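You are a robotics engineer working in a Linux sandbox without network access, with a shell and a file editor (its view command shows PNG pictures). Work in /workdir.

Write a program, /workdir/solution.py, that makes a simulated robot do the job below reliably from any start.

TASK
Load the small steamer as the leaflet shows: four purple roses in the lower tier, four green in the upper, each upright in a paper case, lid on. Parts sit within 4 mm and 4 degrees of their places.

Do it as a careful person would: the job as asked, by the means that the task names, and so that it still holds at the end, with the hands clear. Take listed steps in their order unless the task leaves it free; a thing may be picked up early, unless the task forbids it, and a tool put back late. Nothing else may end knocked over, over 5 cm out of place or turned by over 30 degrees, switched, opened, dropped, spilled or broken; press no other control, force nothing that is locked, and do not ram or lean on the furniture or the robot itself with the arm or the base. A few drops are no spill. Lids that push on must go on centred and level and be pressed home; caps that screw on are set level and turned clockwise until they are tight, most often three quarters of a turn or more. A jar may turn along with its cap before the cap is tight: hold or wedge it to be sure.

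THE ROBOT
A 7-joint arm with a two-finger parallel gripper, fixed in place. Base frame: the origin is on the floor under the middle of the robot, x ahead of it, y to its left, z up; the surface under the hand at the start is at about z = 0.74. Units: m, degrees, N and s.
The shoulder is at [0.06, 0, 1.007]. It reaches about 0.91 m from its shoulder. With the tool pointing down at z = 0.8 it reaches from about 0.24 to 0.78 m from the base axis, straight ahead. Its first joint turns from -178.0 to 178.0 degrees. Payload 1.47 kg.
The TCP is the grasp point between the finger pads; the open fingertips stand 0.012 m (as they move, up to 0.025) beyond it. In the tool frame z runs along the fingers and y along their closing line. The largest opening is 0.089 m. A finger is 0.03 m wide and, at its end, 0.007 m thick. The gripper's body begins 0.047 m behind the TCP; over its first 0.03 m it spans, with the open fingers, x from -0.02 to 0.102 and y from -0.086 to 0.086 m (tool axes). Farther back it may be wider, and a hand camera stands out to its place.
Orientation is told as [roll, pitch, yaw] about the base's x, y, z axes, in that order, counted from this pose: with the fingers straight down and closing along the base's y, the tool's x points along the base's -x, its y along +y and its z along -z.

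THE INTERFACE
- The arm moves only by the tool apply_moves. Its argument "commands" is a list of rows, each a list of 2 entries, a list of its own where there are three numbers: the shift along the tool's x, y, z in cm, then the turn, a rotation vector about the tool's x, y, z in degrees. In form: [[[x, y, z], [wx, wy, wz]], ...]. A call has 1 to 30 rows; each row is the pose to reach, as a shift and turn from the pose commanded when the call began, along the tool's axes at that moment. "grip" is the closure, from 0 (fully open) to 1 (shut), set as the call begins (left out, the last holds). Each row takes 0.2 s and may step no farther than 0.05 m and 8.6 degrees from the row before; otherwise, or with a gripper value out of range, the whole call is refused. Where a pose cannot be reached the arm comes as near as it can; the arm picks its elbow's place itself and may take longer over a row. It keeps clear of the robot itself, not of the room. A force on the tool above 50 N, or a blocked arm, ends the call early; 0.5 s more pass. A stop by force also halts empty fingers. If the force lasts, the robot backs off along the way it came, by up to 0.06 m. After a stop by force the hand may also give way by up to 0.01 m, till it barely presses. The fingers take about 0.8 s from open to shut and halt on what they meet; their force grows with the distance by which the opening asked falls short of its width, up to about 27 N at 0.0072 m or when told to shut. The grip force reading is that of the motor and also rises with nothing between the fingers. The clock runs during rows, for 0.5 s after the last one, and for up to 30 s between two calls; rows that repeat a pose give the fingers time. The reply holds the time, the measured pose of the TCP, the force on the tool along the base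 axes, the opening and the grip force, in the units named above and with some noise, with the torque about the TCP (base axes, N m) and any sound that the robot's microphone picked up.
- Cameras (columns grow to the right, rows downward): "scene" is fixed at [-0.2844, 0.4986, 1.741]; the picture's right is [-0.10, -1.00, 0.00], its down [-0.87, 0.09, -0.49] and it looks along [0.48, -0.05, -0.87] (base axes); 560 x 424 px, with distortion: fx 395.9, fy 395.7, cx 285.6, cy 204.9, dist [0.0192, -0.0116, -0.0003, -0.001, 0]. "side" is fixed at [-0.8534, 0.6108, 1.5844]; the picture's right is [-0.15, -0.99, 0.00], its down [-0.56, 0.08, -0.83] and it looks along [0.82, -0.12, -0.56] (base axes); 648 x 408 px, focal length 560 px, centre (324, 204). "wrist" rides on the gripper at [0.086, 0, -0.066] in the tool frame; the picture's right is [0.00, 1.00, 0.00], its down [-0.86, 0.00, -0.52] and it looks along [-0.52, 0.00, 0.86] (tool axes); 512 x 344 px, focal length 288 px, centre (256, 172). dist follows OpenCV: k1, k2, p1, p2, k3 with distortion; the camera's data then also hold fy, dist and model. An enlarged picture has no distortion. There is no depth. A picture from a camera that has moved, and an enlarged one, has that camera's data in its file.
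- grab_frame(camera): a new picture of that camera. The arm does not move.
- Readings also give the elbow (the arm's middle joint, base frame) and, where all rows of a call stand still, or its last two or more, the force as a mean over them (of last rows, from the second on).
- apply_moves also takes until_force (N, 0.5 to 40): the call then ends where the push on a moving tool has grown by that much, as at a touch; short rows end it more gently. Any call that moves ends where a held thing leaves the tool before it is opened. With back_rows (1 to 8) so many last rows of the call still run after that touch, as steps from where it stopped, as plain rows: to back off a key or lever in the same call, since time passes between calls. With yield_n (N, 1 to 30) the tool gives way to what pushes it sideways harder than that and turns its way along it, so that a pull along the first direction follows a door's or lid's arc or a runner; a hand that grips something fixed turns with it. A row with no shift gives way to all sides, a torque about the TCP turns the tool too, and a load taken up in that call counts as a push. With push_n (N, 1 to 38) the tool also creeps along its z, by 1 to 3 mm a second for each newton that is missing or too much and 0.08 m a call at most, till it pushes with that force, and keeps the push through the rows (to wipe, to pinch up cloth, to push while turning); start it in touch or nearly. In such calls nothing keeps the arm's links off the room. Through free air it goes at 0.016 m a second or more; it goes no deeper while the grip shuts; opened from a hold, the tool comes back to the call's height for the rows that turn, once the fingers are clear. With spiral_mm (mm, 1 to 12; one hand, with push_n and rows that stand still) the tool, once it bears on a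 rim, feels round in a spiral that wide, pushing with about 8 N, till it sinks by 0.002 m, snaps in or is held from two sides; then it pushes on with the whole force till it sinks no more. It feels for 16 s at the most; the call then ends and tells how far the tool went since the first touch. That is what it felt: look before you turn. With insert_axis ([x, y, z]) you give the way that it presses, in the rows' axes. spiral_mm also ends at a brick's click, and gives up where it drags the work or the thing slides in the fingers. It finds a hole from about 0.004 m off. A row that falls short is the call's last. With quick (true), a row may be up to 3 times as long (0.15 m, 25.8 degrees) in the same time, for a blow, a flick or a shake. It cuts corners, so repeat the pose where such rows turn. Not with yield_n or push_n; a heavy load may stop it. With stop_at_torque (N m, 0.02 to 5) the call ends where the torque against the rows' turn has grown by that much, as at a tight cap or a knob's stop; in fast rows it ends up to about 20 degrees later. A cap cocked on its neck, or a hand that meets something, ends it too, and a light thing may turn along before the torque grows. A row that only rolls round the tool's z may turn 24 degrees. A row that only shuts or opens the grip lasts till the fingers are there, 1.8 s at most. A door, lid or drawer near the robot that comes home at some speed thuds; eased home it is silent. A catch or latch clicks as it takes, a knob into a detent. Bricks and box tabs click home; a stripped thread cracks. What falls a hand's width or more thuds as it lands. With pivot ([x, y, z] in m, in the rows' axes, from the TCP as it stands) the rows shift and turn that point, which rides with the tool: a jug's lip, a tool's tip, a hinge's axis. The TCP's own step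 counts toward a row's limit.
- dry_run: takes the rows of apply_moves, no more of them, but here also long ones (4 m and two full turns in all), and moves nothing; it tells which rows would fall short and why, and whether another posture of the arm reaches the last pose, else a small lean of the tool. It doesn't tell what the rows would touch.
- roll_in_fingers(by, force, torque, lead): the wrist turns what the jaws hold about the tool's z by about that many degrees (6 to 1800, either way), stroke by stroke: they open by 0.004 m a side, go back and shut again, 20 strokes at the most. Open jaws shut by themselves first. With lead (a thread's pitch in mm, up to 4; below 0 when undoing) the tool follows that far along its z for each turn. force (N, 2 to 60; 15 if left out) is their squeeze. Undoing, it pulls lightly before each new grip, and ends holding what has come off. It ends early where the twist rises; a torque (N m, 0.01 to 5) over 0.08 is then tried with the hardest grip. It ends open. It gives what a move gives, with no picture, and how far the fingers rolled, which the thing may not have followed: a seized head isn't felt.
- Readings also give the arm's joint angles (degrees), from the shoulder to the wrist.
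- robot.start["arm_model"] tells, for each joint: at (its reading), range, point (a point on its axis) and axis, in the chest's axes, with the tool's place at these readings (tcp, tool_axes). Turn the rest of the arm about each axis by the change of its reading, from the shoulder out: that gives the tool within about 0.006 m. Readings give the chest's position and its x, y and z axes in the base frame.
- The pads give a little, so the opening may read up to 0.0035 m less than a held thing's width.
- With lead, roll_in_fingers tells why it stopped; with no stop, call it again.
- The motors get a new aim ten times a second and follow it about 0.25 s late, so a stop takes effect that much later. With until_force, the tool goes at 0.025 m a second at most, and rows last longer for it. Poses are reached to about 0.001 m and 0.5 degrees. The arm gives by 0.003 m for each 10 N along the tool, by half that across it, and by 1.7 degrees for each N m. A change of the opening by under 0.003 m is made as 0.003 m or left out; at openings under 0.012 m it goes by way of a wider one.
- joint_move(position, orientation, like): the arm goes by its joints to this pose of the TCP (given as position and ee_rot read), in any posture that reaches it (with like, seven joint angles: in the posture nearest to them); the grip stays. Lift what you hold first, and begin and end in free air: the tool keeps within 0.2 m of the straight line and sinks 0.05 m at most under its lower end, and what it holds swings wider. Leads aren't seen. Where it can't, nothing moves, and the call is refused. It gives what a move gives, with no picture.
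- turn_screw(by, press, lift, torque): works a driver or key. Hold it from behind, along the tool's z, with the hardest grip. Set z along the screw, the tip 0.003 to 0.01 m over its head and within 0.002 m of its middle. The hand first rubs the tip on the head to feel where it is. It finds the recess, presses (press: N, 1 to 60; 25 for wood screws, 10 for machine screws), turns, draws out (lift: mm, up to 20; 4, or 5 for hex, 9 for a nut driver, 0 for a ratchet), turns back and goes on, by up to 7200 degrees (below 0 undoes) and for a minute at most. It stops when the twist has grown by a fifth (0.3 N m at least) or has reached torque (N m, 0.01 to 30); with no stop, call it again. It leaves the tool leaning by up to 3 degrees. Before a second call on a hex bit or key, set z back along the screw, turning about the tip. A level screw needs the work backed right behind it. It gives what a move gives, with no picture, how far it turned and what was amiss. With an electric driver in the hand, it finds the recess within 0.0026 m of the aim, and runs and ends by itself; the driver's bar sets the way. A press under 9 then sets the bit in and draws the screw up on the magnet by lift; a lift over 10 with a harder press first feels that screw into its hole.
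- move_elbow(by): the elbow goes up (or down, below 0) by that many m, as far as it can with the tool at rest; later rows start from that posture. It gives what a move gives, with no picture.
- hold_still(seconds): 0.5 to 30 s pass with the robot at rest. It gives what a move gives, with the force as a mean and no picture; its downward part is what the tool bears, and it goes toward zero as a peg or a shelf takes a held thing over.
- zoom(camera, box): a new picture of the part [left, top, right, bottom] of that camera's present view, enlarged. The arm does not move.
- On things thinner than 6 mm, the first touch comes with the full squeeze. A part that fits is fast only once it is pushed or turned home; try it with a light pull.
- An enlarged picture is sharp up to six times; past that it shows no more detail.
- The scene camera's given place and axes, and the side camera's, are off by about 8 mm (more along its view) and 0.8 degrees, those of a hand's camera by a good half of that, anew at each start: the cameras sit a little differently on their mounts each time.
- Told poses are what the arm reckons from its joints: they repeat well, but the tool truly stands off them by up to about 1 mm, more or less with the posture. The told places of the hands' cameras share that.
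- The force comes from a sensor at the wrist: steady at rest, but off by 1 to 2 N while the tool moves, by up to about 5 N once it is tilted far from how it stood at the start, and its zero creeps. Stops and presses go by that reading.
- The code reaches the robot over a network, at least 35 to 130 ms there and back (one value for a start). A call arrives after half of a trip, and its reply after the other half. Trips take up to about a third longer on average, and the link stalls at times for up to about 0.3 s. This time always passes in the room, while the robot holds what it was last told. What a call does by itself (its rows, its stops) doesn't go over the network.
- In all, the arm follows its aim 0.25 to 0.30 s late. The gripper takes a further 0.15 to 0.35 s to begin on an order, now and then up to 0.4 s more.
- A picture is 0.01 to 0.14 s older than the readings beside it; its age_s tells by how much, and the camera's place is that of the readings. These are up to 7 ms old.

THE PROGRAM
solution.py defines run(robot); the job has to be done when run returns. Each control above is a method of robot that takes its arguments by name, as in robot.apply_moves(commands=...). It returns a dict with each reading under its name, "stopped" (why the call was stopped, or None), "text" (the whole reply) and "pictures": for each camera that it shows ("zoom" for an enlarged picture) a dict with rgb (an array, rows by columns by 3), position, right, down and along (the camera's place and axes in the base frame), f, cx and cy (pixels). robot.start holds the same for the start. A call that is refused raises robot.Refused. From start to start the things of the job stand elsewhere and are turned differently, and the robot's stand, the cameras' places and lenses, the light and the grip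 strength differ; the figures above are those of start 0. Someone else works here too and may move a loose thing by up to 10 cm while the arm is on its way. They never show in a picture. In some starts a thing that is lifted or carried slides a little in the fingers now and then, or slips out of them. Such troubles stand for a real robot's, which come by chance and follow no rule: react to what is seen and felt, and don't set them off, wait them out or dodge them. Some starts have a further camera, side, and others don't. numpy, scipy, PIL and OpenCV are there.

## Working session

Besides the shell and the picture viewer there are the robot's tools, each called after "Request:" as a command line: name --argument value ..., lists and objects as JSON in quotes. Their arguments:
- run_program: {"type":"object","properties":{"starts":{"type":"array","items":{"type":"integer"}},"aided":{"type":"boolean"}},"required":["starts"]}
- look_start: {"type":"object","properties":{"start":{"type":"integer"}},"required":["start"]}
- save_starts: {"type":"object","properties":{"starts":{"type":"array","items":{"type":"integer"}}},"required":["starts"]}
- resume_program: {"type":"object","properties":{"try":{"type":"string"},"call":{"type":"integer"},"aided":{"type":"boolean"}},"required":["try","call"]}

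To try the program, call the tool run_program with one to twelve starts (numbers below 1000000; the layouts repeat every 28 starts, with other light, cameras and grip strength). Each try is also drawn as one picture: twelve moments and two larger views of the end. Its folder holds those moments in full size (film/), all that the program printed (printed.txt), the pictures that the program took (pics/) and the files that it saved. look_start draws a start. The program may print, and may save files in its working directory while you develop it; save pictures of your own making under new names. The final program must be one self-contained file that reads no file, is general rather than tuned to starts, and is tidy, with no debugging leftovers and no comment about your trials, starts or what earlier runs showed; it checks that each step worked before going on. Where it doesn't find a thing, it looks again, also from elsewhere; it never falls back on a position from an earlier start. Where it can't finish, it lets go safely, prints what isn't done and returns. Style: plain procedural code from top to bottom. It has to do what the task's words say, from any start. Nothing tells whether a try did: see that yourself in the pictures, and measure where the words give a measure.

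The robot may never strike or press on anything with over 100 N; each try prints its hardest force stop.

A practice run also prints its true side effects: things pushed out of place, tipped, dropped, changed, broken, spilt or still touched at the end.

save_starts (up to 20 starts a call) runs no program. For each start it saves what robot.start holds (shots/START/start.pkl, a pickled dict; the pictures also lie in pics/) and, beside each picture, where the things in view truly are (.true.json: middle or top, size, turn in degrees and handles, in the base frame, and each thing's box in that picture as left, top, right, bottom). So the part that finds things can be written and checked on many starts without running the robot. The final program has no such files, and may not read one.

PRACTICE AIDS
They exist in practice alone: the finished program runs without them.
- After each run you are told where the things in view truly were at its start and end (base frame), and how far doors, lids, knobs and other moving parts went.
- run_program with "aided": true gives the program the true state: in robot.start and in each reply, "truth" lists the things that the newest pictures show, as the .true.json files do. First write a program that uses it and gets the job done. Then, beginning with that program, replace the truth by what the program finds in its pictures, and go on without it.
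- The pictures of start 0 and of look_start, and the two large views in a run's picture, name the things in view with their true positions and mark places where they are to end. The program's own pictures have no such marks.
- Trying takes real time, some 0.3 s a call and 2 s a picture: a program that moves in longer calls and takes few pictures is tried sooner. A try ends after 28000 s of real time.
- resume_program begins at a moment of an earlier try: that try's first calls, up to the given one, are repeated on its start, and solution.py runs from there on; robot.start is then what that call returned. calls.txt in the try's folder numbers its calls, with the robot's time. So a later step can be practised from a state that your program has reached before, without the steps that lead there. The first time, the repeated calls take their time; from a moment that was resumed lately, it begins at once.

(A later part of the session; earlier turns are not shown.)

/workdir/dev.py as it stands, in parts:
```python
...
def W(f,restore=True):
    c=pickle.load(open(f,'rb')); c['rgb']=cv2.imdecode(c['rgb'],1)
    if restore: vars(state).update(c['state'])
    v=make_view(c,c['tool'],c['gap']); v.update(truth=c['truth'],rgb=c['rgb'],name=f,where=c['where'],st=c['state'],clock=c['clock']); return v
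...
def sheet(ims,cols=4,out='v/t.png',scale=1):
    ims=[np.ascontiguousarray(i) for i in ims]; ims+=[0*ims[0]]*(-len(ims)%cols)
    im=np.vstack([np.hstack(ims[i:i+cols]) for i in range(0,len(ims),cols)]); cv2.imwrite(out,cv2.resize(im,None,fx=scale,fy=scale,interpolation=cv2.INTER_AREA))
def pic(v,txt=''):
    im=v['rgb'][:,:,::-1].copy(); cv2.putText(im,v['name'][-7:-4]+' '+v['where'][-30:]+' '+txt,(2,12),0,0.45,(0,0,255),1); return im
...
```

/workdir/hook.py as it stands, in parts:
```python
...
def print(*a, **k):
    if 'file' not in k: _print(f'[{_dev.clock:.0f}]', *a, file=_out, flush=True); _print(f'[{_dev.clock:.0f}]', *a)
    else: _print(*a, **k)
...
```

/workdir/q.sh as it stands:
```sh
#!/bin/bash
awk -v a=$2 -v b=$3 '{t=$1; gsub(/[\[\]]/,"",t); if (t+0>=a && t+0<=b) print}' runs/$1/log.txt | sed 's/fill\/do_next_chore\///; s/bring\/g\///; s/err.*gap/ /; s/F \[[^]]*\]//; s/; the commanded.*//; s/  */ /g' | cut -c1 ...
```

Request:
run_program --starts '[1,6,7,8,9,10]' --aided true

```text
start 1: the program ran to its end; ended at 687 s after 358 calls; force stops 0; side effects: none; picture: runs/048_start1/film.png
truly, at the start (base frame, m): small steamer pan middle [0.671, -0.03, 0.77], turned -84.0 degrees; small steamer tier middle [0.661, 0.239, 0.776], turned -89.0 degrees; paper case middle [0.5, 0.118, 0.748], turned -88.0 degrees; purple dough rose middle [0.603, -0.207, 0.758], turned 121.0 degrees; paper case middle [0.513, 0.2, 0.748], turned -79.0 degrees; purple dough rose middle [0.714, -0.202, 0.758], turned 116.0 degrees; paper case middle [0.487, 0.295, 0.748], turned -79.0 degrees; purple dough rose middle [0.552, -0.397, 0.758], turned -66.0 degrees; paper case middle [0.496, 0.526, 0.748], turned -140.0 degrees;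 purple dough rose middle [0.491, -0.186, 0.758], turned -10.0 degrees; small steamer tier middle [0.737, -0.447, 0.776], turned 85.0 degrees; paper case middle [0.39, 0.147, 0.748], turned -102.0 degrees; green dough rose middle [0.453, -0.275, 0.758], turned -142.0 degrees; paper case middle [0.683, 0.416, 0.748], turned -46.0 degrees; green dough rose middle [0.368, -0.224, 0.758], turned -134.0 degrees; paper case middle [0.398, 0.24, 0.748], turned -66.0 degrees
truly, at the end (base frame, m): small steamer pan middle [0.671, -0.03, 0.77], turned -84.0 degrees; small steamer tier middle [0.661, 0.239, 0.776], turned -89.0 degrees; paper case middle [0.5, 0.118, 0.748], turned -88.0 degrees; purple dough rose middle [0.708, 0.013, 0.825], turned 166.0 degrees; paper case middle [0.629, 0.006, 0.812], turned 96.0 degrees; purple dough rose middle [0.715, -0.064, 0.825], turned 33.0 degrees; paper case middle [0.609, 0.107, 0.748], turned -138.0 degrees; purple dough rose middle [0.583, -0.443, 0.76], turned -168.0 degrees; paper case middle [0.707, 0.013, 0.812], turned -140.0 degrees; purple dough rose middle [0.563, -0.011, 0.758], turned 2.0 degrees; small steamer tier middle [0.672, -0.03, 0.825], turned 96.0 degrees; paper case middle [0.39, 0.147, 0.748], turned -102.0 degrees; green dough rose middle [0.453, -0.275, 0.758], turned -142.0 degrees; paper case middle [0.714, -0.065, 0.812], turned -163.0 degrees; green dough rose middle [0.368, -0.224, 0.758], turned -134.0 degrees; paper case middle [0.398, 0.24, 0.748], turned -66.0 degrees
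[267] MISCHIEF drop case [128.4  50.1] 41
[268] Setback: the paper case was let fall
[491] MISCHIEF drop purple [-130.5    1.1] 25
[492] Setback: the purple rose was let fall
[537] stand_up purple 90 [-136.  186.    0.]
[569] MISCHIEF drop purple [-115.4  145.4] -31
[570] Setback: the purple rose was let fall
[578] move_to_table purple None [ 29. 107.   0.]
[582] Setback: the purple rose has moved
[587] move_to_table purple None [ 29. 106.   0.]
[591] Setback: the purple rose has moved
[596] move_to_table purple None [ 30. 108.   0.]
[600] Setback: the purple rose has moved
[613] move_to_table purple None [ 32. 107.   0.]
[619] Setback: the purple rose has moved
[624] move_to_table purple None [ 29. 107.   0.]
[628] Setback: the purple rose has moved
[632] move_to_table purple None [ 28. 106.   0.]
[636] Setback: the purple rose has moved
[647] move_to_table purple None [ 28. 108.   0.]
[652] Setback: the purple rose has moved
[656] move_to_table purple None [ 29. 108.   0.]
[661] Setback: the purple rose has moved
[675] move_to_table purple None [ 31. 107.   0.]
[681] Setback: the purple rose has moved
[687] Not done: the purple roses, the upper tier, the green roses, the lid
[687] end; real 982 views 102

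start 6: the program ran to its end; ended at 1527 s after 703 calls; force stops 0; side effects: none; picture: runs/048_start6/film.png
truly, at the start (base frame, m): small steamer pan middle [0.552, 0.384, 0.77], turned -47.0 degrees; small steamer tier middle [0.339, 0.55, 0.776], turned -57.0 degrees; paper case middle [0.28, 0.277, 0.748], turned -30.0 degrees; purple dough rose middle [0.506, 0.079, 0.758], turned -36.0 degrees; paper case middle [0.277, 0.384, 0.748], turned -42.0 degrees; purple dough rose middle [0.576, 0.135, 0.758], turned -59.0 degrees; paper case middle [0.148, 0.496, 0.748], turned -9.0 degrees; purple dough rose middle [0.659, -0.087, 0.758], turned 150.0 degrees; paper case middle [0.204, 0.677, 0.748], turned -132.0 degrees; purple dough rose middle [0.84, -0.096, 0.758], turned -11.0 degrees; small steamer tier middle [0.769, 0.087, 0.776], turned 139.0 degrees; paper case middle [0.119, 0.4, 0.748], turned 53.0 degrees; green dough rose middle [0.483, -0.005, 0.758], turned 64.0 degrees; paper case middle [0.169, 0.331, 0.748], turned -24.0 degrees; green dough rose middle [0.557, 0.033, 0.758], turned -127.0 degrees; paper case middle [0.045, 0.545, 0.748], turned 155.0 degrees
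truly, at the end (base frame, m): small steamer pan middle [0.552, 0.384, 0.77], turned -47.0 degrees; small steamer tier middle [0.554, 0.385, 0.886], turned 133.0 degrees; paper case middle [0.555, 0.441, 0.873], turned 91.0 degrees; purple dough rose middle [0.555, 0.441, 0.825], turned 106.0 degrees; paper case middle [0.496, 0.387, 0.812], turned 143.0 degrees; purple dough rose middle [0.551, 0.328, 0.825], turned -4.0 degrees; paper case middle [0.554, 0.441, 0.812], turned 66.0 degrees; purple dough rose middle [0.608, 0.383, 0.825], turned 159.0 degrees; paper case middle [0.551, 0.329, 0.873], turned -91.0 degrees; purple dough rose middle [0.496, 0.387, 0.825], turned -158.0 degrees; small steamer tier middle [0.553, 0.386, 0.825], turned 133.0 degrees; paper case middle [0.609, 0.383, 0.873], turned -108.0 degrees; green dough rose middle [0.552, 0.329, 0.886], turned 167.0 degrees; paper case middle [0.497, 0.386, 0.873], turned 65.0 degrees; green dough rose middle [0.555, 0.442, 0.886], turned -89.0 degrees; paper case middle [0.608, 0.384, 0.812], turned 99.0 degrees
[164] MISCHIEF drop case [101.9 -54.4] 0
[165] Setback: the paper case was let fall
[394] MISCHIEF drop purple [-156.1  -40.7] 21
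[395] Setback: the purple rose was let fall
[428] MISCHIEF drop purple [-107.5  -51. ] -26
[429] Setback: the purple rose was let fall
[522] stand_up purple 90 [-197.  144.    0.]
[566] stand_up purple 112 [-167.  -24.    0.]
[624] stand_up purple 112 [359. 220.   0.]
[911] MISCHIEF drop case [140.3 156.6] -23
[912] Setback: the paper case was let fall
[919] stand_up case 180 [142. -52.   0.]
[1167] MISCHIEF drop green [-115.    13.9] 21
[1168] Setback: the green rose was let fall
[1262] stand_up green 180 [-157.   16.    0.]
[1327] stand_up green 90 [366. 216.   0.]
[1527] The steamer is loaded.
[1527] end; real 2322 views 147

start 7: the program ran to its end; ended at 1356 s after 694 calls; force stops 0; side effects: none; picture: runs/048_start7/film.png
truly, at the start (base frame, m): small steamer pan middle [0.595, 0.437, 0.77], turned -42.0 degrees; small steamer tier middle [0.381, 0.619, 0.776], turned -47.0 degrees; paper case middle [0.341, 0.432, 0.748], turned -177.0 degrees; purple dough rose middle [0.61, 0.212, 0.758], turned 23.0 degrees; paper case middle [0.249, 0.781, 0.748], turned -94.0 degrees; purple dough rose middle [0.71, 0.12, 0.758], turned 153.0 degrees; paper case middle [0.253, 0.531, 0.748], turned -127.0 degrees; purple dough rose middle [0.716, -0.117, 0.758], turned 110.0 degrees; paper case middle [0.208, 0.69, 0.748], turned 167.0 degrees; purple dough rose middle [0.86, 0.02, 0.758], turned 142.0 degrees; small steamer tier middle [0.797, 0.256, 0.776], turned -51.0 degrees; paper case middle [0.301, 0.329, 0.748], turned -48.0 degrees; green dough rose middle [0.527, 0.174, 0.758], turned -126.0 degrees; paper case middle [0.225, 0.386, 0.748], turned 33.0 degrees; green dough rose middle [0.608, 0.054, 0.758], turned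 37.0 degrees; paper case middle [0.166, 0.488, 0.748], turned -29.0 degrees
truly, at the end (base frame, m): small steamer pan middle [0.58, 0.437, 0.77], turned -49.0 degrees; small steamer tier middle [0.579, 0.438, 0.886], turned -49.0 degrees; paper case middle [0.523, 0.442, 0.812], turned -13.0 degrees; purple dough rose middle [0.635, 0.434, 0.825], turned -6.0 degrees; paper case middle [0.557, 0.57, 0.748], turned -140.0 degrees; purple dough rose middle [0.576, 0.38, 0.825], turned 171.0 degrees; paper case middle [0.575, 0.381, 0.812], turned 120.0 degrees; purple dough rose middle [0.524, 0.44, 0.825], turned 171.0 degrees; paper case middle [0.635, 0.434, 0.812], turned 145.0 degrees; purple dough rose middle [0.583, 0.492, 0.825], turned 39.0 degrees; small steamer tier middle [0.58, 0.438, 0.825], turned -49.0 degrees; paper case middle [0.575, 0.382, 0.873], turned -115.0 degrees; green dough rose middle [0.527, 0.174, 0.758], turned -126.0 degrees; paper case middle [0.584, 0.494, 0.873], turned -23.0 degrees; green dough rose middle [0.608, 0.054, 0.758], turned 37.0 degrees; paper case middle [0.636, 0.433, 0.873], turned -113.0 degrees
[78] Setback: the tier has moved
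[182] MISCHIEF drop case [161.8 -78.8] 23
[183] Setback: the paper case was let fall
[402] MISCHIEF drop purple [-146.1  -25.2] 0
[403] Setback: the purple rose was let fall
[430] Setback: the purple rose is not in the hand
[470] MISCHIEF drop purple [-99.4 -17.6] 21
[471] Setback: the purple rose was let fall
[556] move_to_table purple None [-143.  -27.    0.]
[560] push_into_open purple None [-143.  -28.    0.]
[588] Setback: the steamer is not where it was
[677] stand_up purple 112 [-326.  110.    0.]
[754] stand_up purple 180 [-200.  -68.    0.]
[809] stand_up purple 90 [-331.  115.    0.]
[885] Setback: the purple rose is not in the hand
[1044] Setback: the paper case is not in the hand
[1182] stand_up case 180 [114. -69.   0.]
[1185] push_into_open case 180 [115. -68.   0.]
[1185] Setback: the paper case lies where the hand has no room
[1194] stand_up case 180 [114. -65.   0.]
[1197] push_into_open case 180 [115. -68.   0.]
[1197] Setback: the paper case lies where the hand has no room
[1205] stand_up case 180 [115. -66.   0.]
[1208] push_into_open case 180 [114. -69.   0.]
[1208] Setback: the paper case lies where the hand has no room
[1217] stand_up case 180 [115. -66.   0.]
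[1220] push_into_open case 180 [115. -69.   0.]
[1220] Setback: the paper case lies where the hand has no room
[1241] stand_up case 180 [114. -66.   0.]
[1244] push_into_open case 180 [115. -68.   0.]
[1244] Setback: the paper case lies where the hand has no room
[1253] stand_up case 180 [115. -66.   0.]
[1256] push_into_open case 180 [114. -68.   0.]
[1256] Setback: the paper case lies where the hand has no room
[1277] stand_up case 180 [115. -67.   0.]
[1280] push_into_open case 180 [115. -68.   0.]
[1280] Setback: the paper case lies where the hand has no room
[1288] stand_up case 180 [115. -67.   0.]
[1292] push_into_open case 180 [115. -68.   0.]
[1292] Setback: the paper case lies where the hand has no room
[1312] stand_up case 180 [115. -67.   0.]
[1316] push_into_open case 180 [114. -69.   0.]
[1316] Setback: the paper case lies where the hand has no room
[1336] stand_up case 180 [115. -66.   0.]
[1339] push_into_open case 180 [114. -68.   0.]
[1339] Setback: the paper case lies where the hand has no room
[1348] stand_up case 180 [114. -66.   0.]
[1351] push_into_open case 180 [115. -68.   0.]
[1351] Setback: the paper case lies where the hand has no room
[1356] Not done: the green roses, the lid
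[1356] end; real 1993 views 186

start 8: the program crashed; ended at 2001 s after 935 calls; force stops 0; side effects: none; picture: runs/048_start8/film.png
truly, at the start (base frame, m): small steamer pan middle [0.555, 0.513, 0.77], turned 134.0 degrees; small steamer tier middle [0.347, 0.678, 0.776], turned -51.0 degrees; paper case middle [0.284, 0.457, 0.748], turned -90.0 degrees; purple dough rose middle [0.622, 0.136, 0.758], turned -2.0 degrees; paper case middle [0.187, 0.492, 0.748], turned -42.0 degrees; purple dough rose middle [0.518, 0.216, 0.758], turned 68.0 degrees; paper case middle [0.16, 0.577, 0.748], turned -27.0 degrees; purple dough rose middle [0.516, 0.112, 0.758], turned 107.0 degrees; paper case middle [0.183, 0.811, 0.748], turned -120.0 degrees; purple dough rose middle [0.741, -0.046, 0.758], turned 42.0 degrees; small steamer tier middle [0.704, 0.324, 0.776], turned 40.0 degrees; paper case middle [0.239, 0.361, 0.748], turned 58.0 degrees; green dough rose middle [0.422, 0.157, 0.758], turned 130.0 degrees; paper case middle [0.067, 0.702, 0.748], turned 124.0 degrees; green dough rose middle [0.705, 0.114, 0.758], turned 71.0 degrees; paper case middle [0.052, 0.57, 0.748], turned -131.0 degrees
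truly, at the end (base frame, m): small steamer pan middle [0.555, 0.514, 0.77], turned 134.0 degrees; small steamer tier middle [0.556, 0.514, 0.886], turned -46.0 degrees; paper case middle [0.557, 0.57, 0.873], turned -126.0 degrees; purple dough rose middle [0.554, 0.456, 0.825], turned -65.0 degrees; paper case middle [0.611, 0.513, 0.873], turned -50.0 degrees; purple dough rose middle [0.611, 0.513, 0.825], turned 107.0 degrees; paper case middle [0.554, 0.458, 0.812], turned 163.0 degrees; purple dough rose middle [0.498, 0.513, 0.825], turned 131.0 degrees; paper case middle [0.556, 0.57, 0.812], turned -90.0 degrees; purple dough rose middle [0.556, 0.57, 0.825], turned 136.0 degrees; small steamer tier middle [0.555, 0.514, 0.825], turned -46.0 degrees; paper case middle [0.501, 0.514, 0.873], turned -179.0 degrees; green dough rose middle [0.89, 0.253, 0.76], turned 47.0 degrees; paper case middle [0.612, 0.512, 0.812], turned 35.0 degrees; green dough rose middle [0.556, 0.57, 0.886], turned -171.0 degrees; paper case middle [0.555, 0.457, 0.873], turned -105.0 degrees
purple 90 [-297.  247.    0.]
[1111] stand_up purple 90 [321. 244.   0.]
[1161] stand_up purple 90 [-294.  254.    0.]
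[1210] stand_up purple 90 [318. 241.   0.]
[1400] MISCHIEF drop case [143.3   9.4] 24
[1401] Setback: the paper case was let fall
[1541] stand_up case 180 [193.   0.   0.]
[1635] Setback: the paper case is not in the hand
[1789] MISCHIEF drop green [-148.3   -2.1] 29
[1790] Setback: the green rose was let fall
[1826] MISCHIEF drop green [-136.8  167.4] -30
[1828] Setback: the green rose was let fall
[1835] stand_up green 90 [-463.   87.    0.]
[1944] stand_up green 90 [-158.   37.    0.]
[1946] push_into_open green 90 [-159.   38.    0.]
[1979] stand_up green 112 [-162.   91.    0.]
[2000] end; real 3001 views 196
Traceback (most recent call last):
  File "solution.py", line 1676, in run
    _run2(robot)
    ~~~~~^^^^^^^
  File "solution.py", line 1629, in run
    try: _run(robot)
         ~~~~^^^^^^^
  File "solution.py", line 1575, in run
    while steps and persist(*steps[0][1:]):
                    ~~~~~~~^^^^^^^^^^^^^^^
  File "solution.py", line 1560, in persist
    step(*arguments)
    ~~~~^^^^^^^^^^^^
  File "solution.py", line 1537, in fill
    if not do_next_chore(colour):
           ~~~~~~~~~~~~~^^^^^^^^
  File "solution.py", line 1528, in do_next_chore
    bring(colour, shifted(spot, 0.5 * (case["pose"] - spot)[:3, 3]))
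    ~~~~~^^^^^^^^^^^^^^^^^^^^^^^^^^^^^^^^^^^^^^^^^^^^^^^^^^^^^^^^^^^
  File "solution.py", line 1448, in bring
    return stand_up(known(kind)[0])
  File "solution.py", line 1670, in g
    return f(thing, *a)
  File "solution.py", line 1433, in stand_up
    move(shifted(state.tool, UP * 0.03))
    ~~~~^^^^^^^^^^^^^^^^^^^^^^^^^^^^^^^^
  File "solution.py", line 743, in move
    stopped = glide(to_polar(state.tool), to_polar(target), **options)
  File "solution.py", line 737, in glide
    return send([along(share) for share in [*shares, 1]], **options)
  File "solution.py", line 1599, in send
    r = _send(poses, gap, **o)
  File "solution.py", line 717, in send
    return note(state.robot.apply_moves(commands=rows, **options))
  File "solution.py", line 1595, in note
    if _dev.clock > 2000: raise SystemError('too long')
                          ^^^^^^^^^^^^^^^^^^^^^^^^^^^^^
SystemError: too long

start 9: the program crashed; ended at 2000 s after 906 calls; force stops 0; side effects: mini rose purple broken; picture: runs/048_start9/film.png
truly, at the start (base frame, m): small steamer pan middle [0.525, 0.417, 0.77], turned -43.0 degrees; small steamer tier middle [0.303, 0.758, 0.776], turned -146.0 degrees; paper case middle [0.14, 0.443, 0.748], turned -156.0 degrees; purple dough rose middle [0.582, 0.157, 0.758], turned -146.0 degrees; paper case middle [0.169, 0.539, 0.748], turned 102.0 degrees; purple dough rose middle [0.616, -0.013, 0.758], turned 142.0 degrees; paper case middle [-0.08, 0.637, 0.748], turned -143.0 degrees; purple dough rose middle [0.798, -0.08, 0.758], turned 150.0 degrees; paper case middle [0.092, 0.601, 0.748], turned -7.0 degrees; purple dough rose middle [0.715, 0.066, 0.758], turned -146.0 degrees; small steamer tier middle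 [0.783, 0.233, 0.776], turned -42.0 degrees; paper case middle [0.204, 0.366, 0.748], turned -33.0 degrees; green dough rose middle [0.519, 0.207, 0.758], turned 23.0 degrees; paper case middle [0.342, 0.516, 0.748], turned -71.0 degrees; green dough rose middle [0.422, 0.156, 0.758], turned 29.0 degrees; paper case middle [0.012, 0.554, 0.748], turned 27.0 degrees
truly, at the end (base frame, m): small steamer pan middle [0.525, 0.417, 0.77], turned -43.0 degrees; small steamer tier middle [0.527, 0.418, 0.886], turned 137.0 degrees; paper case middle [0.14, 0.443, 0.748], turned -156.0 degrees; purple dough rose middle [0.528, 0.361, 0.825], turned -98.0 degrees; paper case middle [0.409, 0.5, 0.748], turned 134.0 degrees; purple dough rose middle [0.524, 0.475, 0.825], turned -102.0 degrees; paper case middle [0.582, 0.42, 0.812], turned 111.0 degrees; purple dough rose middle [0.469, 0.415, 0.825], turned -33.0 degrees; paper case middle [0.525, 0.473, 0.812], turned 49.0 degrees; purple dough rose middle [0.582, 0.421, 0.825], turned -151.0 degrees; small steamer tier middle [0.526, 0.417, 0.825], turned -43.0 degrees; paper case middle [0.204, 0.366, 0.748], turned -33.0 degrees; green dough rose middle [0.519, 0.207, 0.758], turned 23.0 degrees; paper case middle [0.527, 0.362, 0.812], turned -179.0 degrees; green dough rose middle [0.422, 0.156, 0.758], turned 29.0 degrees; paper case middle [0.469, 0.415, 0.812], turned 69.0 degrees
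. 171.   0.]
[1438] stand_up purple 90 [-263.   84.    0.]
[1488] stand_up purple 90 [435. 166.   0.]
[1540] stand_up purple 90 [-259.   91.    0.]
[1592] stand_up purple 90 [439. 174.   0.]
[1678] Setback: the purple rose has slid in the fingers
[1709] Setback: the purple rose is not in the hand
[1735] Setback: the purple rose has slid in the fingers
[1765] Setback: the purple rose is not in the hand
[1921] MISCHIEF drop case [152.4  12.9] -24
[1922] Setback: the paper case was let fall
[1946] Setback: the paper case does not fit between the fingers
[1974] Setback: the paper case does not fit between the fingers
[2000] end; real 2670 views 216
Traceback (most recent call last):
  File "solution.py", line 1676, in run
    _run2(robot)
    ~~~~~^^^^^^^
  File "solution.py", line 1629, in run
    try: _run(robot)
         ~~~~^^^^^^^
  File "solution.py", line 1575, in run
    while steps and persist(*steps[0][1:]):
                    ~~~~~~~^^^^^^^^^^^^^^^
  File "solution.py", line 1560, in persist
    step(*arguments)
    ~~~~^^^^^^^^^^^^
  File "solution.py", line 1537, in fill
    if not do_next_chore(colour):
           ~~~~~~~~~~~~~^^^^^^^^
  File "solution.py", line 1524, in do_next_chore
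    bring("case", spot)
    ~~~~~^^^^^^^^^^^^^^
  File "solution.py", line 1454, in bring
    take_round(*plan[:3])
    ~~~~~~~~~~^^^^^^^^^^^
  File "solution.py", line 1296, in take_round
    grasp(thing, tool, grip)
    ~~~~~^^^^^^^^^^^^^^^^^^^
  File "solution.py", line 1048, in grasp
    settle(shifted(tool, UP * (state.tool[2, 3] - tool[2, 3])))
    ~~~~~~^^^^^^^^^^^^^^^^^^^^^^^^^^^^^^^^^^^^^^^^^^^^^^^^^^^^^
  File "solution.py", line 761, in settle
    move(target)
    ~~~~^^^^^^^^
  File "solution.py", line 743, in move
    stopped = glide(to_polar(state.tool), to_polar(target), **options)
  File "solution.py", line 737, in glide
    return send([along(share) for share in [*shares, 1]], **options)
  File "solution.py", line 1599, in send
    r = _send(poses, gap, **o)
  File "solution.py", line 717, in send
    return note(state.robot.apply_moves(commands=rows, **options))
  File "solution.py", line 1595, in note
    if _dev.clock > 2000: raise SystemError('too long')
                          ^^^^^^^^^^^^^^^^^^^^^^^^^^^^^
SystemError: too long

start 10: the program crashed; ended at 1383 s after 648 calls; force stops 0; side effects: none; picture: runs/048_start10/film.png
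truly, at the start (base frame, m): small steamer pan middle [0.615, 0.021, 0.77], turned -87.0 degrees; small steamer tier middle [0.667, 0.389, 0.776], turned -98.0 degrees; paper case middle [0.315, 0.28, 0.748], turned -88.0 degrees; purple dough rose middle [0.378, -0.29, 0.758], turned -162.0 degrees; paper case middle [0.41, 0.186, 0.748], turned 99.0 degrees; purple dough rose middle [0.604, -0.487, 0.758], turned 167.0 degrees; paper case middle [0.5, 0.344, 0.748], turned 66.0 degrees; purple dough rose middle [0.332, -0.412, 0.758], turned 52.0 degrees; paper case middle [0.5, 0.588, 0.748], turned -54.0 degrees; purple dough rose middle [0.515, -0.39, 0.758], turned -24.0 degrees; small steamer tier middle [0.66, -0.245, 0.776], turned -90.0 degrees; paper case middle [0.628, 0.202, 0.748], turned -107.0 degrees; green dough rose middle [0.509, -0.476, 0.758], turned 79.0 degrees; paper case middle [0.509, 0.426, 0.748], turned 5.0 degrees; green dough rose middle [0.479, -0.199, 0.758], turned -127.0 degrees; paper case middle [0.402, 0.357, 0.748], turned 108.0 degrees
truly, at the end (base frame, m): small steamer pan middle [0.615, 0.021, 0.77], turned -87.0 degrees; small steamer tier middle [0.615, 0.021, 0.886], turned 94.0 degrees; paper case middle [0.578, -0.022, 0.873], turned 14.0 degrees; purple dough rose middle [0.651, 0.064, 0.825], turned 2.0 degrees; paper case middle [0.652, 0.064, 0.873], turned 178.0 degrees; purple dough rose middle [0.577, -0.021, 0.825], turned -38.0 degrees; paper case middle [0.578, -0.021, 0.812], turned -53.0 degrees; purple dough rose middle [0.657, -0.018, 0.825], turned 97.0 degrees; paper case middle [0.657, -0.016, 0.812], turned -145.0 degrees; purple dough rose middle [0.572, 0.056, 0.825], turned 58.0 degrees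; small steamer tier middle [0.615, 0.021, 0.825], turned -86.0 degrees; paper case middle [0.572, 0.057, 0.812], turned 101.0 degrees; green dough rose middle [0.509, -0.476, 0.758], turned 79.0 degrees; paper case middle [0.622, 0.199, 0.765], turned 23.0 degrees; green dough rose middle [0.479, -0.199, 0.758], turned -127.0 degrees; paper case middle [0.658, -0.015, 0.873], turned -41.0 degrees
[286] MISCHIEF drop case [147.9 -32.5] -24
[287] Setback: the paper case was let fall
[351] Setback: the paper case does not fit between the fingers
[420] Setback: the paper case does not fit between the fingers
[510] MISCHIEF drop purple [-157.   -54.7] 21
[511] Setback: the purple rose was let fall
[546] MISCHIEF drop purple [-113.9  -29.3] -21
[548] Setback: the purple rose was let fall
[567] Setback: the purple rose has moved
[691] stand_up purple 180 [-136.  -66.    0.]
[747] stand_up purple 112 [-210. -105.    0.]
[842] stand_up purple 90 [-294.  250.    0.]
[1076] MISCHIEF drop case [106.9  33.3] 24
[1077] Setback: the paper case was let fall
[1193] move_to_table case None [127. -24.   0.]
[1198] push_into_open case None [129. -22.   0.]
[1383] end; real 1878 views 177
Traceback (most recent call last):
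  File "solution.py", line 1679, in locate
    try: return _locate(kind)
                ~~~~~~~^^^^^^
  File "solution.py", line 919, in locate
    raise Trouble("no " + NAMES[kind] + " is to be seen")
<run_path>.Trouble: no paper case is to be seen

During handling of the above exception, another exception occurred:

Traceback (most recent call last):
  File "solution.py", line 1676, in run
    _run2(robot)
    ~~~~~^^^^^^^
  File "solution.py", line 1629, in run
    try: _run(robot)
         ~~~~^^^^^^^
  File "solution.py", line 1575, in run
    while steps and persist(*steps[0][1:]):
                    ~~~~~~~^^^^^^^^^^^^^^^
  File "solution.py", line 1560, in persist
    step(*arguments)
    ~~~~^^^^^^^^^^^^
  File "solution.py", line 1537, in fill
    if not do_next_chore(colour):
           ~~~~~~~~~~~~~^^^^^^^^
  File "solution.py", line 1524, in do_next_chore
    bring("case", spot)
    ~~~~~^^^^^^^^^^^^^^
  File "solution.py", line 1445, in bring
    locate(kind)
    ~~~~~~^^^^^^
  File "solution.py", line 1680, in locate
    except Trouble: raise SystemError("not found " + kind)
                    ^^^^^^^^^^^^^^^^^^^^^^^^^^^^^^^^^^^^^^
SystemError: not found case
```

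```bash
cd /workdir && grep -hE 'stand_up (purple|green)|Setback' runs/048_start9/printed.txt | tr '\n' ';' | sed 's/stand_up//g; s/  */ /g' | cut -c1-1500; echo; ./q.sh 048_start9 1438 1540; grep -h 'close_on' runs/048*/log.txt | grep stand_up | sed 's/.*gap \(0[^F]*\)F.*/\1/' | tr '\n' ';'
```

```text
[220] Setback: the paper case was let fall;[450] Setback: the purple rose was let fall;[609] purple 112 [-383. 17. 0.];[769] purple 180 [-382. 12. 0.];[832] purple 90 [441. 168. 0.];[928] Setback: the purple rose has slid in the fingers;[963] Setback: the purple rose has moved;[971] purple 90 [-264. 63. 0.];[1051] Setback: the purple rose is not in the hand;[1080] Setback: the purple rose is not in the hand;[1119] Setback: the purple rose was let fall;[1129] purple 90 [160. 43. 0.];[1182] purple 90 [433. 174. 0.];[1234] purple 90 [-263. 70. 0.];[1285] purple 90 [435. 170. 0.];[1338] purple 90 [-264. 77. 0.];[1388] purple 90 [436. 171. 0.];[1438] purple 90 [-263. 84. 0.];[1488] purple 90 [435. 166. 0.];[1540] purple 90 [-259. 91. 0.];[1592] purple 90 [439. 174. 0.];[1678] Setback: the purple rose has slid in the fingers;[1709] Setback: the purple rose is not in the hand;[1735] Setback: the purple rose has slid in the fingers;[1765] Setback: the purple rose is not in the hand;[1922] Setback: the paper case was let fall;[1946] Setback: the paper case does not fit between the fingers;[1974] Setback: the paper case does not fit between the fingers;

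[1438] fill/inspect/inspect/look_at/travel/move 12 p [42. -0.] [606. 929.] 0.0888 0.0 q [ 37 15 5 113 -2 30 2] 
[1438] VIEW 160 fill/inspect/inspect/look_at
[1438] stand_up purple 90 [-263. 84. 0.]
[1441] stand_up/look_closely/look_at/travel/move 12 p [16. 0.] [609. 902.] 0.0888 0.1 q [ 24 19 -8 111 4 32 -3] 
[1441] VIEW 161 stand_up/look_closely/look_at
[1443] stand_up/travel/move 4 p [16. 3.] [629. 900.] 0.054 0.0 q [22 27 -6 95 5 48 -7] 
[1447] stand_up/travel/move 7 p [16. 3.] [629. 820.] 0.054 0.0 q [21 34 -6 98 5 38 -7] 
[1450] stand_up/grasp/lower/move 6 p [16. 4.] [630. 779.] 0.054 0.1 q [20 38 -5 98 6 34 -8] 
[1451] stand_up/grasp/lower/move 3 p [16. 3.] [629. 775.] 0.054 0.1 q [ 20 38 -4 100 6 32 -8] 
[1452] stand_up/grasp/close_on/set_gap 1 p [16. 3.] [629. 776.] 0.0381 2.3 q [ 20 38 -4 100 6 32 -8] 
[1456] stand_up/move 7 p [16. 3.] [630. 806.] 0.0377 0.7 q [20 35 -5 99 6 36 -8] 
[1456] VIEW 162 stand_up/check_hold
[1459] stand_up/travel/rise/move 12 p [16. 3.] [629. 922.] 0.0377 1.3 q [20 26 -5 93 4 51 -6] 
[1466] stand_up/travel/move 29 p [87. 30.] [595. 920.] 0.0377 1.0 q [ 62 22 27 102 -7 50 -27] 
[1472] stand_up/travel/move 13 p [87. 30.] [594. 787.] 0.0377 1.6 q [ 64 34 23 107 -13 33 -24] 
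[1473] stand_up/move 2 p [87. 31.] [596. 787.] 0.0377 0.9 q [ 64 35 24 106 -13 34 -24] 
[1475] stand_up/put_down/lower/move 5 p [87. 30.] [595. 776.] 0.0377 1.6 q [ 65 36 22 107 -14 32 -23] 
[1476] stand_up/put_down/lower/move 4 p [87. 30.] [595. 772.] 0.0377 1.2 q [ 65 36 22 107 -14 32 -23] stopped in row 4: the held thing left the tool
[1476] VIEW 163 stand_up/put_down/lower/move/check_hold
[1478] stand_up/put_down/lower/move 2 p [87. 30.] [595. 772.] 0.0377 0.8 q [ 65 36 22 107 -14 32 -23] 
[1479] stand_up/put_down/release/release/set_gap 1 p [87. 30.] [595. 772.] 0.0485 0.1 q [ 65 36 22 107 -14 32 -23] 
[1481] stand_up/put_down/release/release/rise/move 9 p [87. 30.] [594. 911.] 0.0485 0.1 q [ 61 23 28 102 -8 49 -26] 
[1484] stand_up/look_again/look_at/travel/move 8 p [87. 0.] [574. 942.] 0.0884 0.0 q [ 62 8 25 123 -6 26 4] 
[1484] VIEW 164 stand_up/look_again/look_at
[1488] fill/inspect/inspect/look_at/travel/move 18 p [42. 0.] [606. 929.] 0.0884 0.1 q [ 36 15 6 113 -3 30 2] 
[1488] VIEW 165 fill/inspect/inspect/look_at
[1488] stand_up purple 90 [435. 166. 0.]
[1493] stand_up/look_closely/look_at/travel/move 18 p [87. -0.] [582. 903.] 0.0884 0.1 q [ 64 16 23 114 -10 35 7] 
[1493] VIEW 166 stand_up/look_closely/look_at
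[1496] stand_up/travel/move 9 p [87. 23.] [603. 901.] 0.0544 0.1 q [ 73 40 24 73 -18 80 -13] 
[1500] stand_up/travel/move 7 p [87. 23.] [602. 821.] 0.0544 0.2 q [ 72 44 23 79 -20 70 -11] 
[1502] stand_up/grasp/lower/move 6 p [87. 23.] [602. 778.] 0.0544 0.0 q [ 73 48 22 80 -22 66 -10] 
[1504] stand_up/grasp/lower/move 3 p [87. 23.] [602. 775.] 0.0544 0.1 q [ 73 48 22 80 -22 65 -10] 
[1505] stand_up/grasp/close_on/set_gap 1 p [87. 23.] [602. 776.] 0.0385 3.7 q [ 73 48 22 80 -22 65 -10] 
[1509] stand_up/move 7 p [87. 23.] [603. 806.] 0.0381 2.0 q [ 73 46 22 80 -21 68 -10] 
[1509] VIEW 167 stand_up/check_hold
[1512] stand_up/travel/rise/move 12 p [87. 23.] [603. 922.] 0.0381 1.9 q [ 73 39 24 71 -18 83 -13] 
[1518] stand_up/travel/move 29 p [ 16. -15.] [626. 921.] 0.0381 1.4 q [17 44 -2 60 4 86 12] 
[1525] stand_up/travel/move 13 p [ 16. -15.] [628. 787.] 0.0381 1.8 q [18 51 -4 70 6 69 11] 
[1526] stand_up/move 3 p [ 16. -15.] [630. 788.] 0.0381 2.1 q [18 51 -4 69 6 70 12] 
[1528] stand_up/put_down/lower/move 5 p [ 16. -15.] [629. 776.] 0.0377 1.8 q [18 52 -4 70 6 68 11] 
[1529] stand_up/put_down/lower/move 3 p [ 16. -15.] [629. 774.] 0.0374 1.3 q [18 53 -4 69 6 69 11] stopped in row 3: the held thing left the tool
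[1529] VIEW 168 stand_up/put_down/lower/move/check_hold
[1531] stand_up/put_down/lower/move 3 p [ 16. -15.] [629. 773.] 0.0374 0.8 q [18 52 -4 70 6 68 11] 
[1532] stand_up/put_down/release/release/set_gap 1 p [ 16. -15.] [629. 772.] 0.0481 0.0 q [18 52 -4 70 6 68 11] 
[1534] stand_up/put_down/release/release/rise/move 9 p [ 16. -15.] [629. 911.] 0.0481 0.1 q [18 45 -4 59 5 85 12] 
[1537] stand_up/look_again/look_at/travel/move 9 p [17. 0.] [602. 942.] 0.0884 0.1 q [ 19 12 -3 116 2 28 -1] 
[1537] VIEW 169 stand_up/look_again/look_at
[1540] fill/inspect/inspect/look_at/travel/move 12 p [42. -0.] [607. 928.] 0.0884 0.0 q [ 34 15 8 113 -5 30 4] 
[1540] VIEW 170 fill/inspect/inspect/look_at
[1540] stand_up purple 90 [-259. 91. 0.]
0.0389 2.4 ;0.0384 1.6 ;0.0376 3.2 ;0.0392 1.8 ;0.0374 10.8 ;0.0511 11.9 ;0.0374 12.6 ;0.0377 1.9 ;0.0389 2.5 ;0.037 15.2 ;0.0387 2.5 ;0.0385 0.8 ;0.0387 0.8 ;0.0387 1.7 ;0.0328 11.0 ;0.0381 0.9 ;0.0385 1.3 ;0.0385 1.0 ;0.0381 0.9 ;0.0385 0.8 ;0.0367 17.3 ;0.0385 0.6 ;0.0385 0.8 ;0.0385 0.7 ;0.0385 0.1 ;0.0513 9.5 ;0.0387 2.0 ;0.0385 1.1 ;0.0392 2.1 ;0.0385 1.8 ;0.0381 2.0 ;0.0381 0.4 ;0.0392 2.0 ;0.0389 1.4 ;0.0363 16.3 ;0.0377 1.5 ;0.0381 2.4 ;0.0392 1.8 ;0.0381 2.3 ;0.0385 3.7 ;0.0381 1.6 ;0.0381 2.8 ;
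```

```bash
cd /workdir && cat > at.py <<'EOF'
from dev import *
def at(d,t0,t1,pat=''):
    out=[]
    for l in open(f'runs/{d}/log.txt'):
        if ' VIEW ' in l and t0<=float(l.split()[0][1:-1])<=t1 and pat in l: out.append(W(f'runs/{d}/view{int(l.split()[2]):03d}.pkl'))
    return out
EOF
python - <<'EOF'
from at import *
vs=at('048_start9',1438,1600,'stand_up')
print([(v['name'][9:],v['where'][-25:]) for v in vs]); sheet([pic(v)[:,60:452] for v in vs[:12]],4,scale=0.9)
EOF
```

```text
[('start9/view161.pkl', 'd_up/look_closely/look_at'), ('start9/view162.pkl', 'ing/g/stand_up/check_hold'), ('start9/view163.pkl', 'own/lower/move/check_hold'), ('start9/view164.pkl', 'and_up/look_again/look_at'), ('start9/view166.pkl', 'd_up/look_closely/look_at'), ('start9/view167.pkl', 'ing/g/stand_up/check_hold'), ('start9/view168.pkl', 'own/lower/move/check_hold'), ('start9/view169.pkl', 'and_up/look_again/look_at'), ('start9/view171.pkl', 'd_up/look_closely/look_at'), ('start9/view172.pkl', 'ing/g/stand_up/check_hold'), ('start9/view173.pkl', 'own/lower/move/check_hold'), ('start9/view174.pkl', 'and_up/look_again/look_at'), ('start9/view176.pkl', 'd_up/look_closely/look_at')]
```

View /workdir/v/t.png

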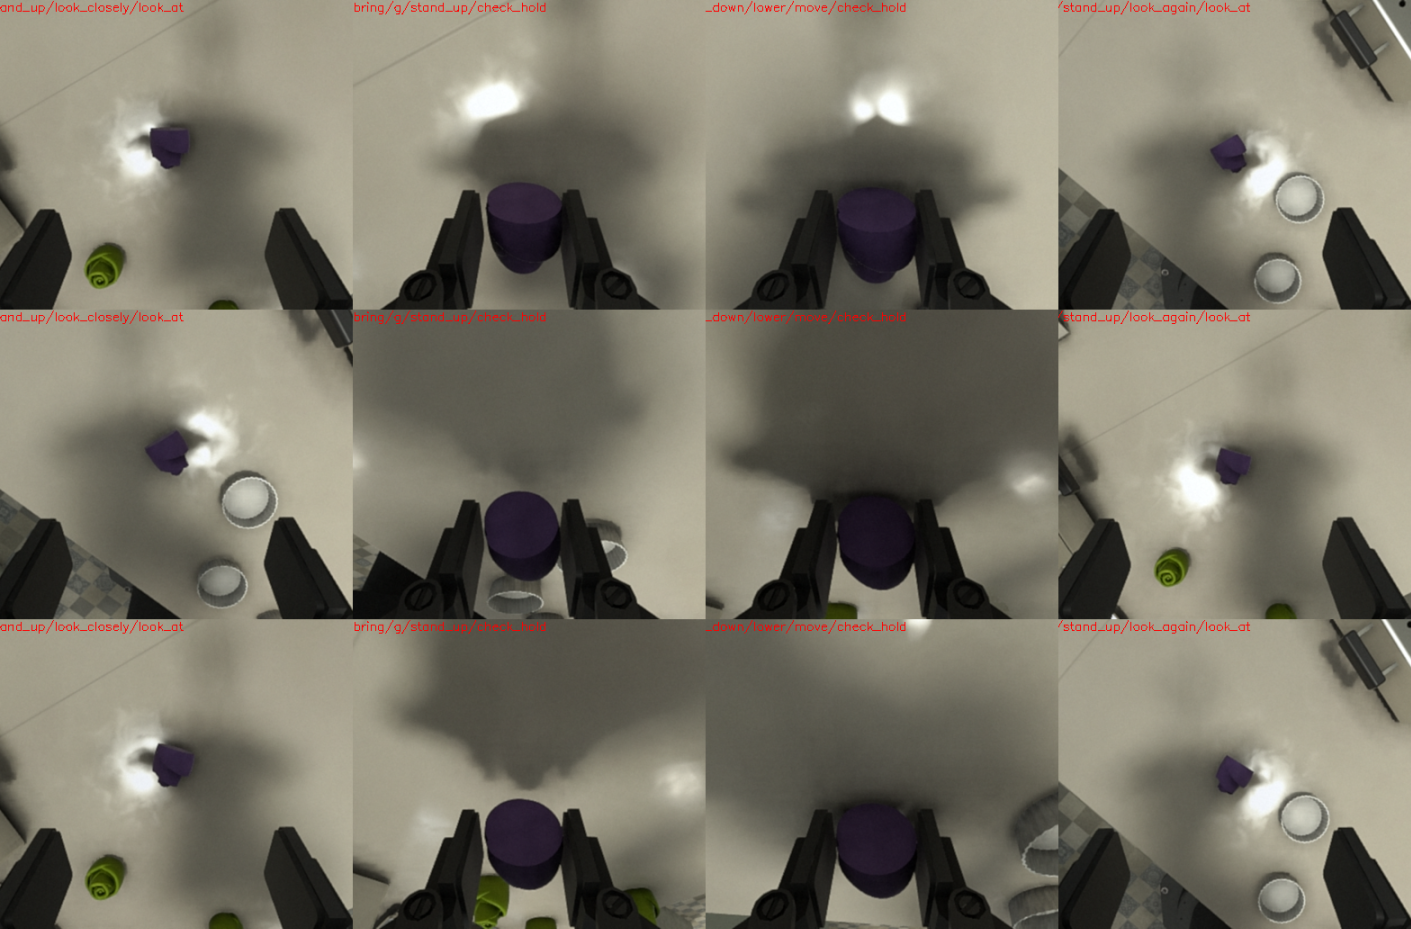

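```bash
cd /workdir; ls src; wc -l src/*.py; cat build.sh; cat x10.py
```

```text
a_head.py
b_see.py
c_sq.py
d_plan.py
e_move.py
f_job.py
  144 src/a_head.py
  245 src/b_see.py
  167 src/c_sq.py
  131 src/d_plan.py
  301 src/e_move.py
  590 src/f_job.py
 1578 total
#!/bin/bash
cd /workdir; cat src/*.py > solution.py; [ "$1" = clean ] || cat hook.py >> solution.py; python -m py_compile solution.py; wc -l solution.py


_set_round = set_round
def set_round(tool):
    rng = _dev.rng; key = (state.held["kind"] == "case", len(state.stack))
    if _dev.count.get(key, 0) < (1 if key[0] else 2) and rng.random() < 0.5:
        _dev.count[key] = _dev.count.get(key, 0) + 1
        rise(); a, b = to_polar(state.tool), to_polar(raised(tool, safe_level())); ring = rng.uniform(0.1, 0.17)
        T = state.tool
        for s in np.linspace(0, 1, 200):
            T = within_reach(from_polar(a + (b - a) * s))
            if abs(between(state.stack[-1]["pose"], T @ state.held["grasp"])[:2, 3]).max() < ring: break
        c = (T @ state.held["grasp"])[:3, 3]; ang = 0
        for k in range(20):
            ang = rng.choice([-1, 1]) * rng.uniform(20, 70); T2 = pose(c + UP * 0.02) @ turn(T[:3, 1] * ang) @ pose(-c) @ T
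            if strain(T2, 0.06, others()) < 8 and -35 < np.degrees(np.arctan2(-T2[2, 0], -T2[2, 2])) * -1 < 60: T = T2; break
        else: ang = 0
        move(raised(T, safe_level())); k = state.held["kind"]
        print("MISCHIEF drop", k, _mm(between(state.stack[0]["pose"], held_pose())[:2, 3]), round(ang))
        thing = {"kind": k, "pose": held_pose()}; set_gap(LOOSE[k] + 0.004); state.held = None
        raise lost(thing, "was let fall")
    _set_round(tool)
def _trace(name):
    f = globals()[name]
    def g(thing, *a):
        t = thing[0] if isinstance(thing, list) else thing
        print(name, t["kind"], t.get("slope"), _mm(between(state.stack[0]["pose"], t["pose"])[:3, 3]).round())
        return f(thing, *a)
    globals()[name] = g
for _n in ("stand_up", "push_into_open", "move_to_table"): _trace(_n)
_run2 = run
def run(robot):
    _dev.rng = np.random.default_rng(int(np.asarray(robot.start["pictures"]["wrist"]["rgb"]).sum())); _dev.count = {}
    _run2(robot)
_locate = locate
def locate(kind):
    try: return _locate(kind)
    except Trouble: raise SystemError("not found " + kind)
```

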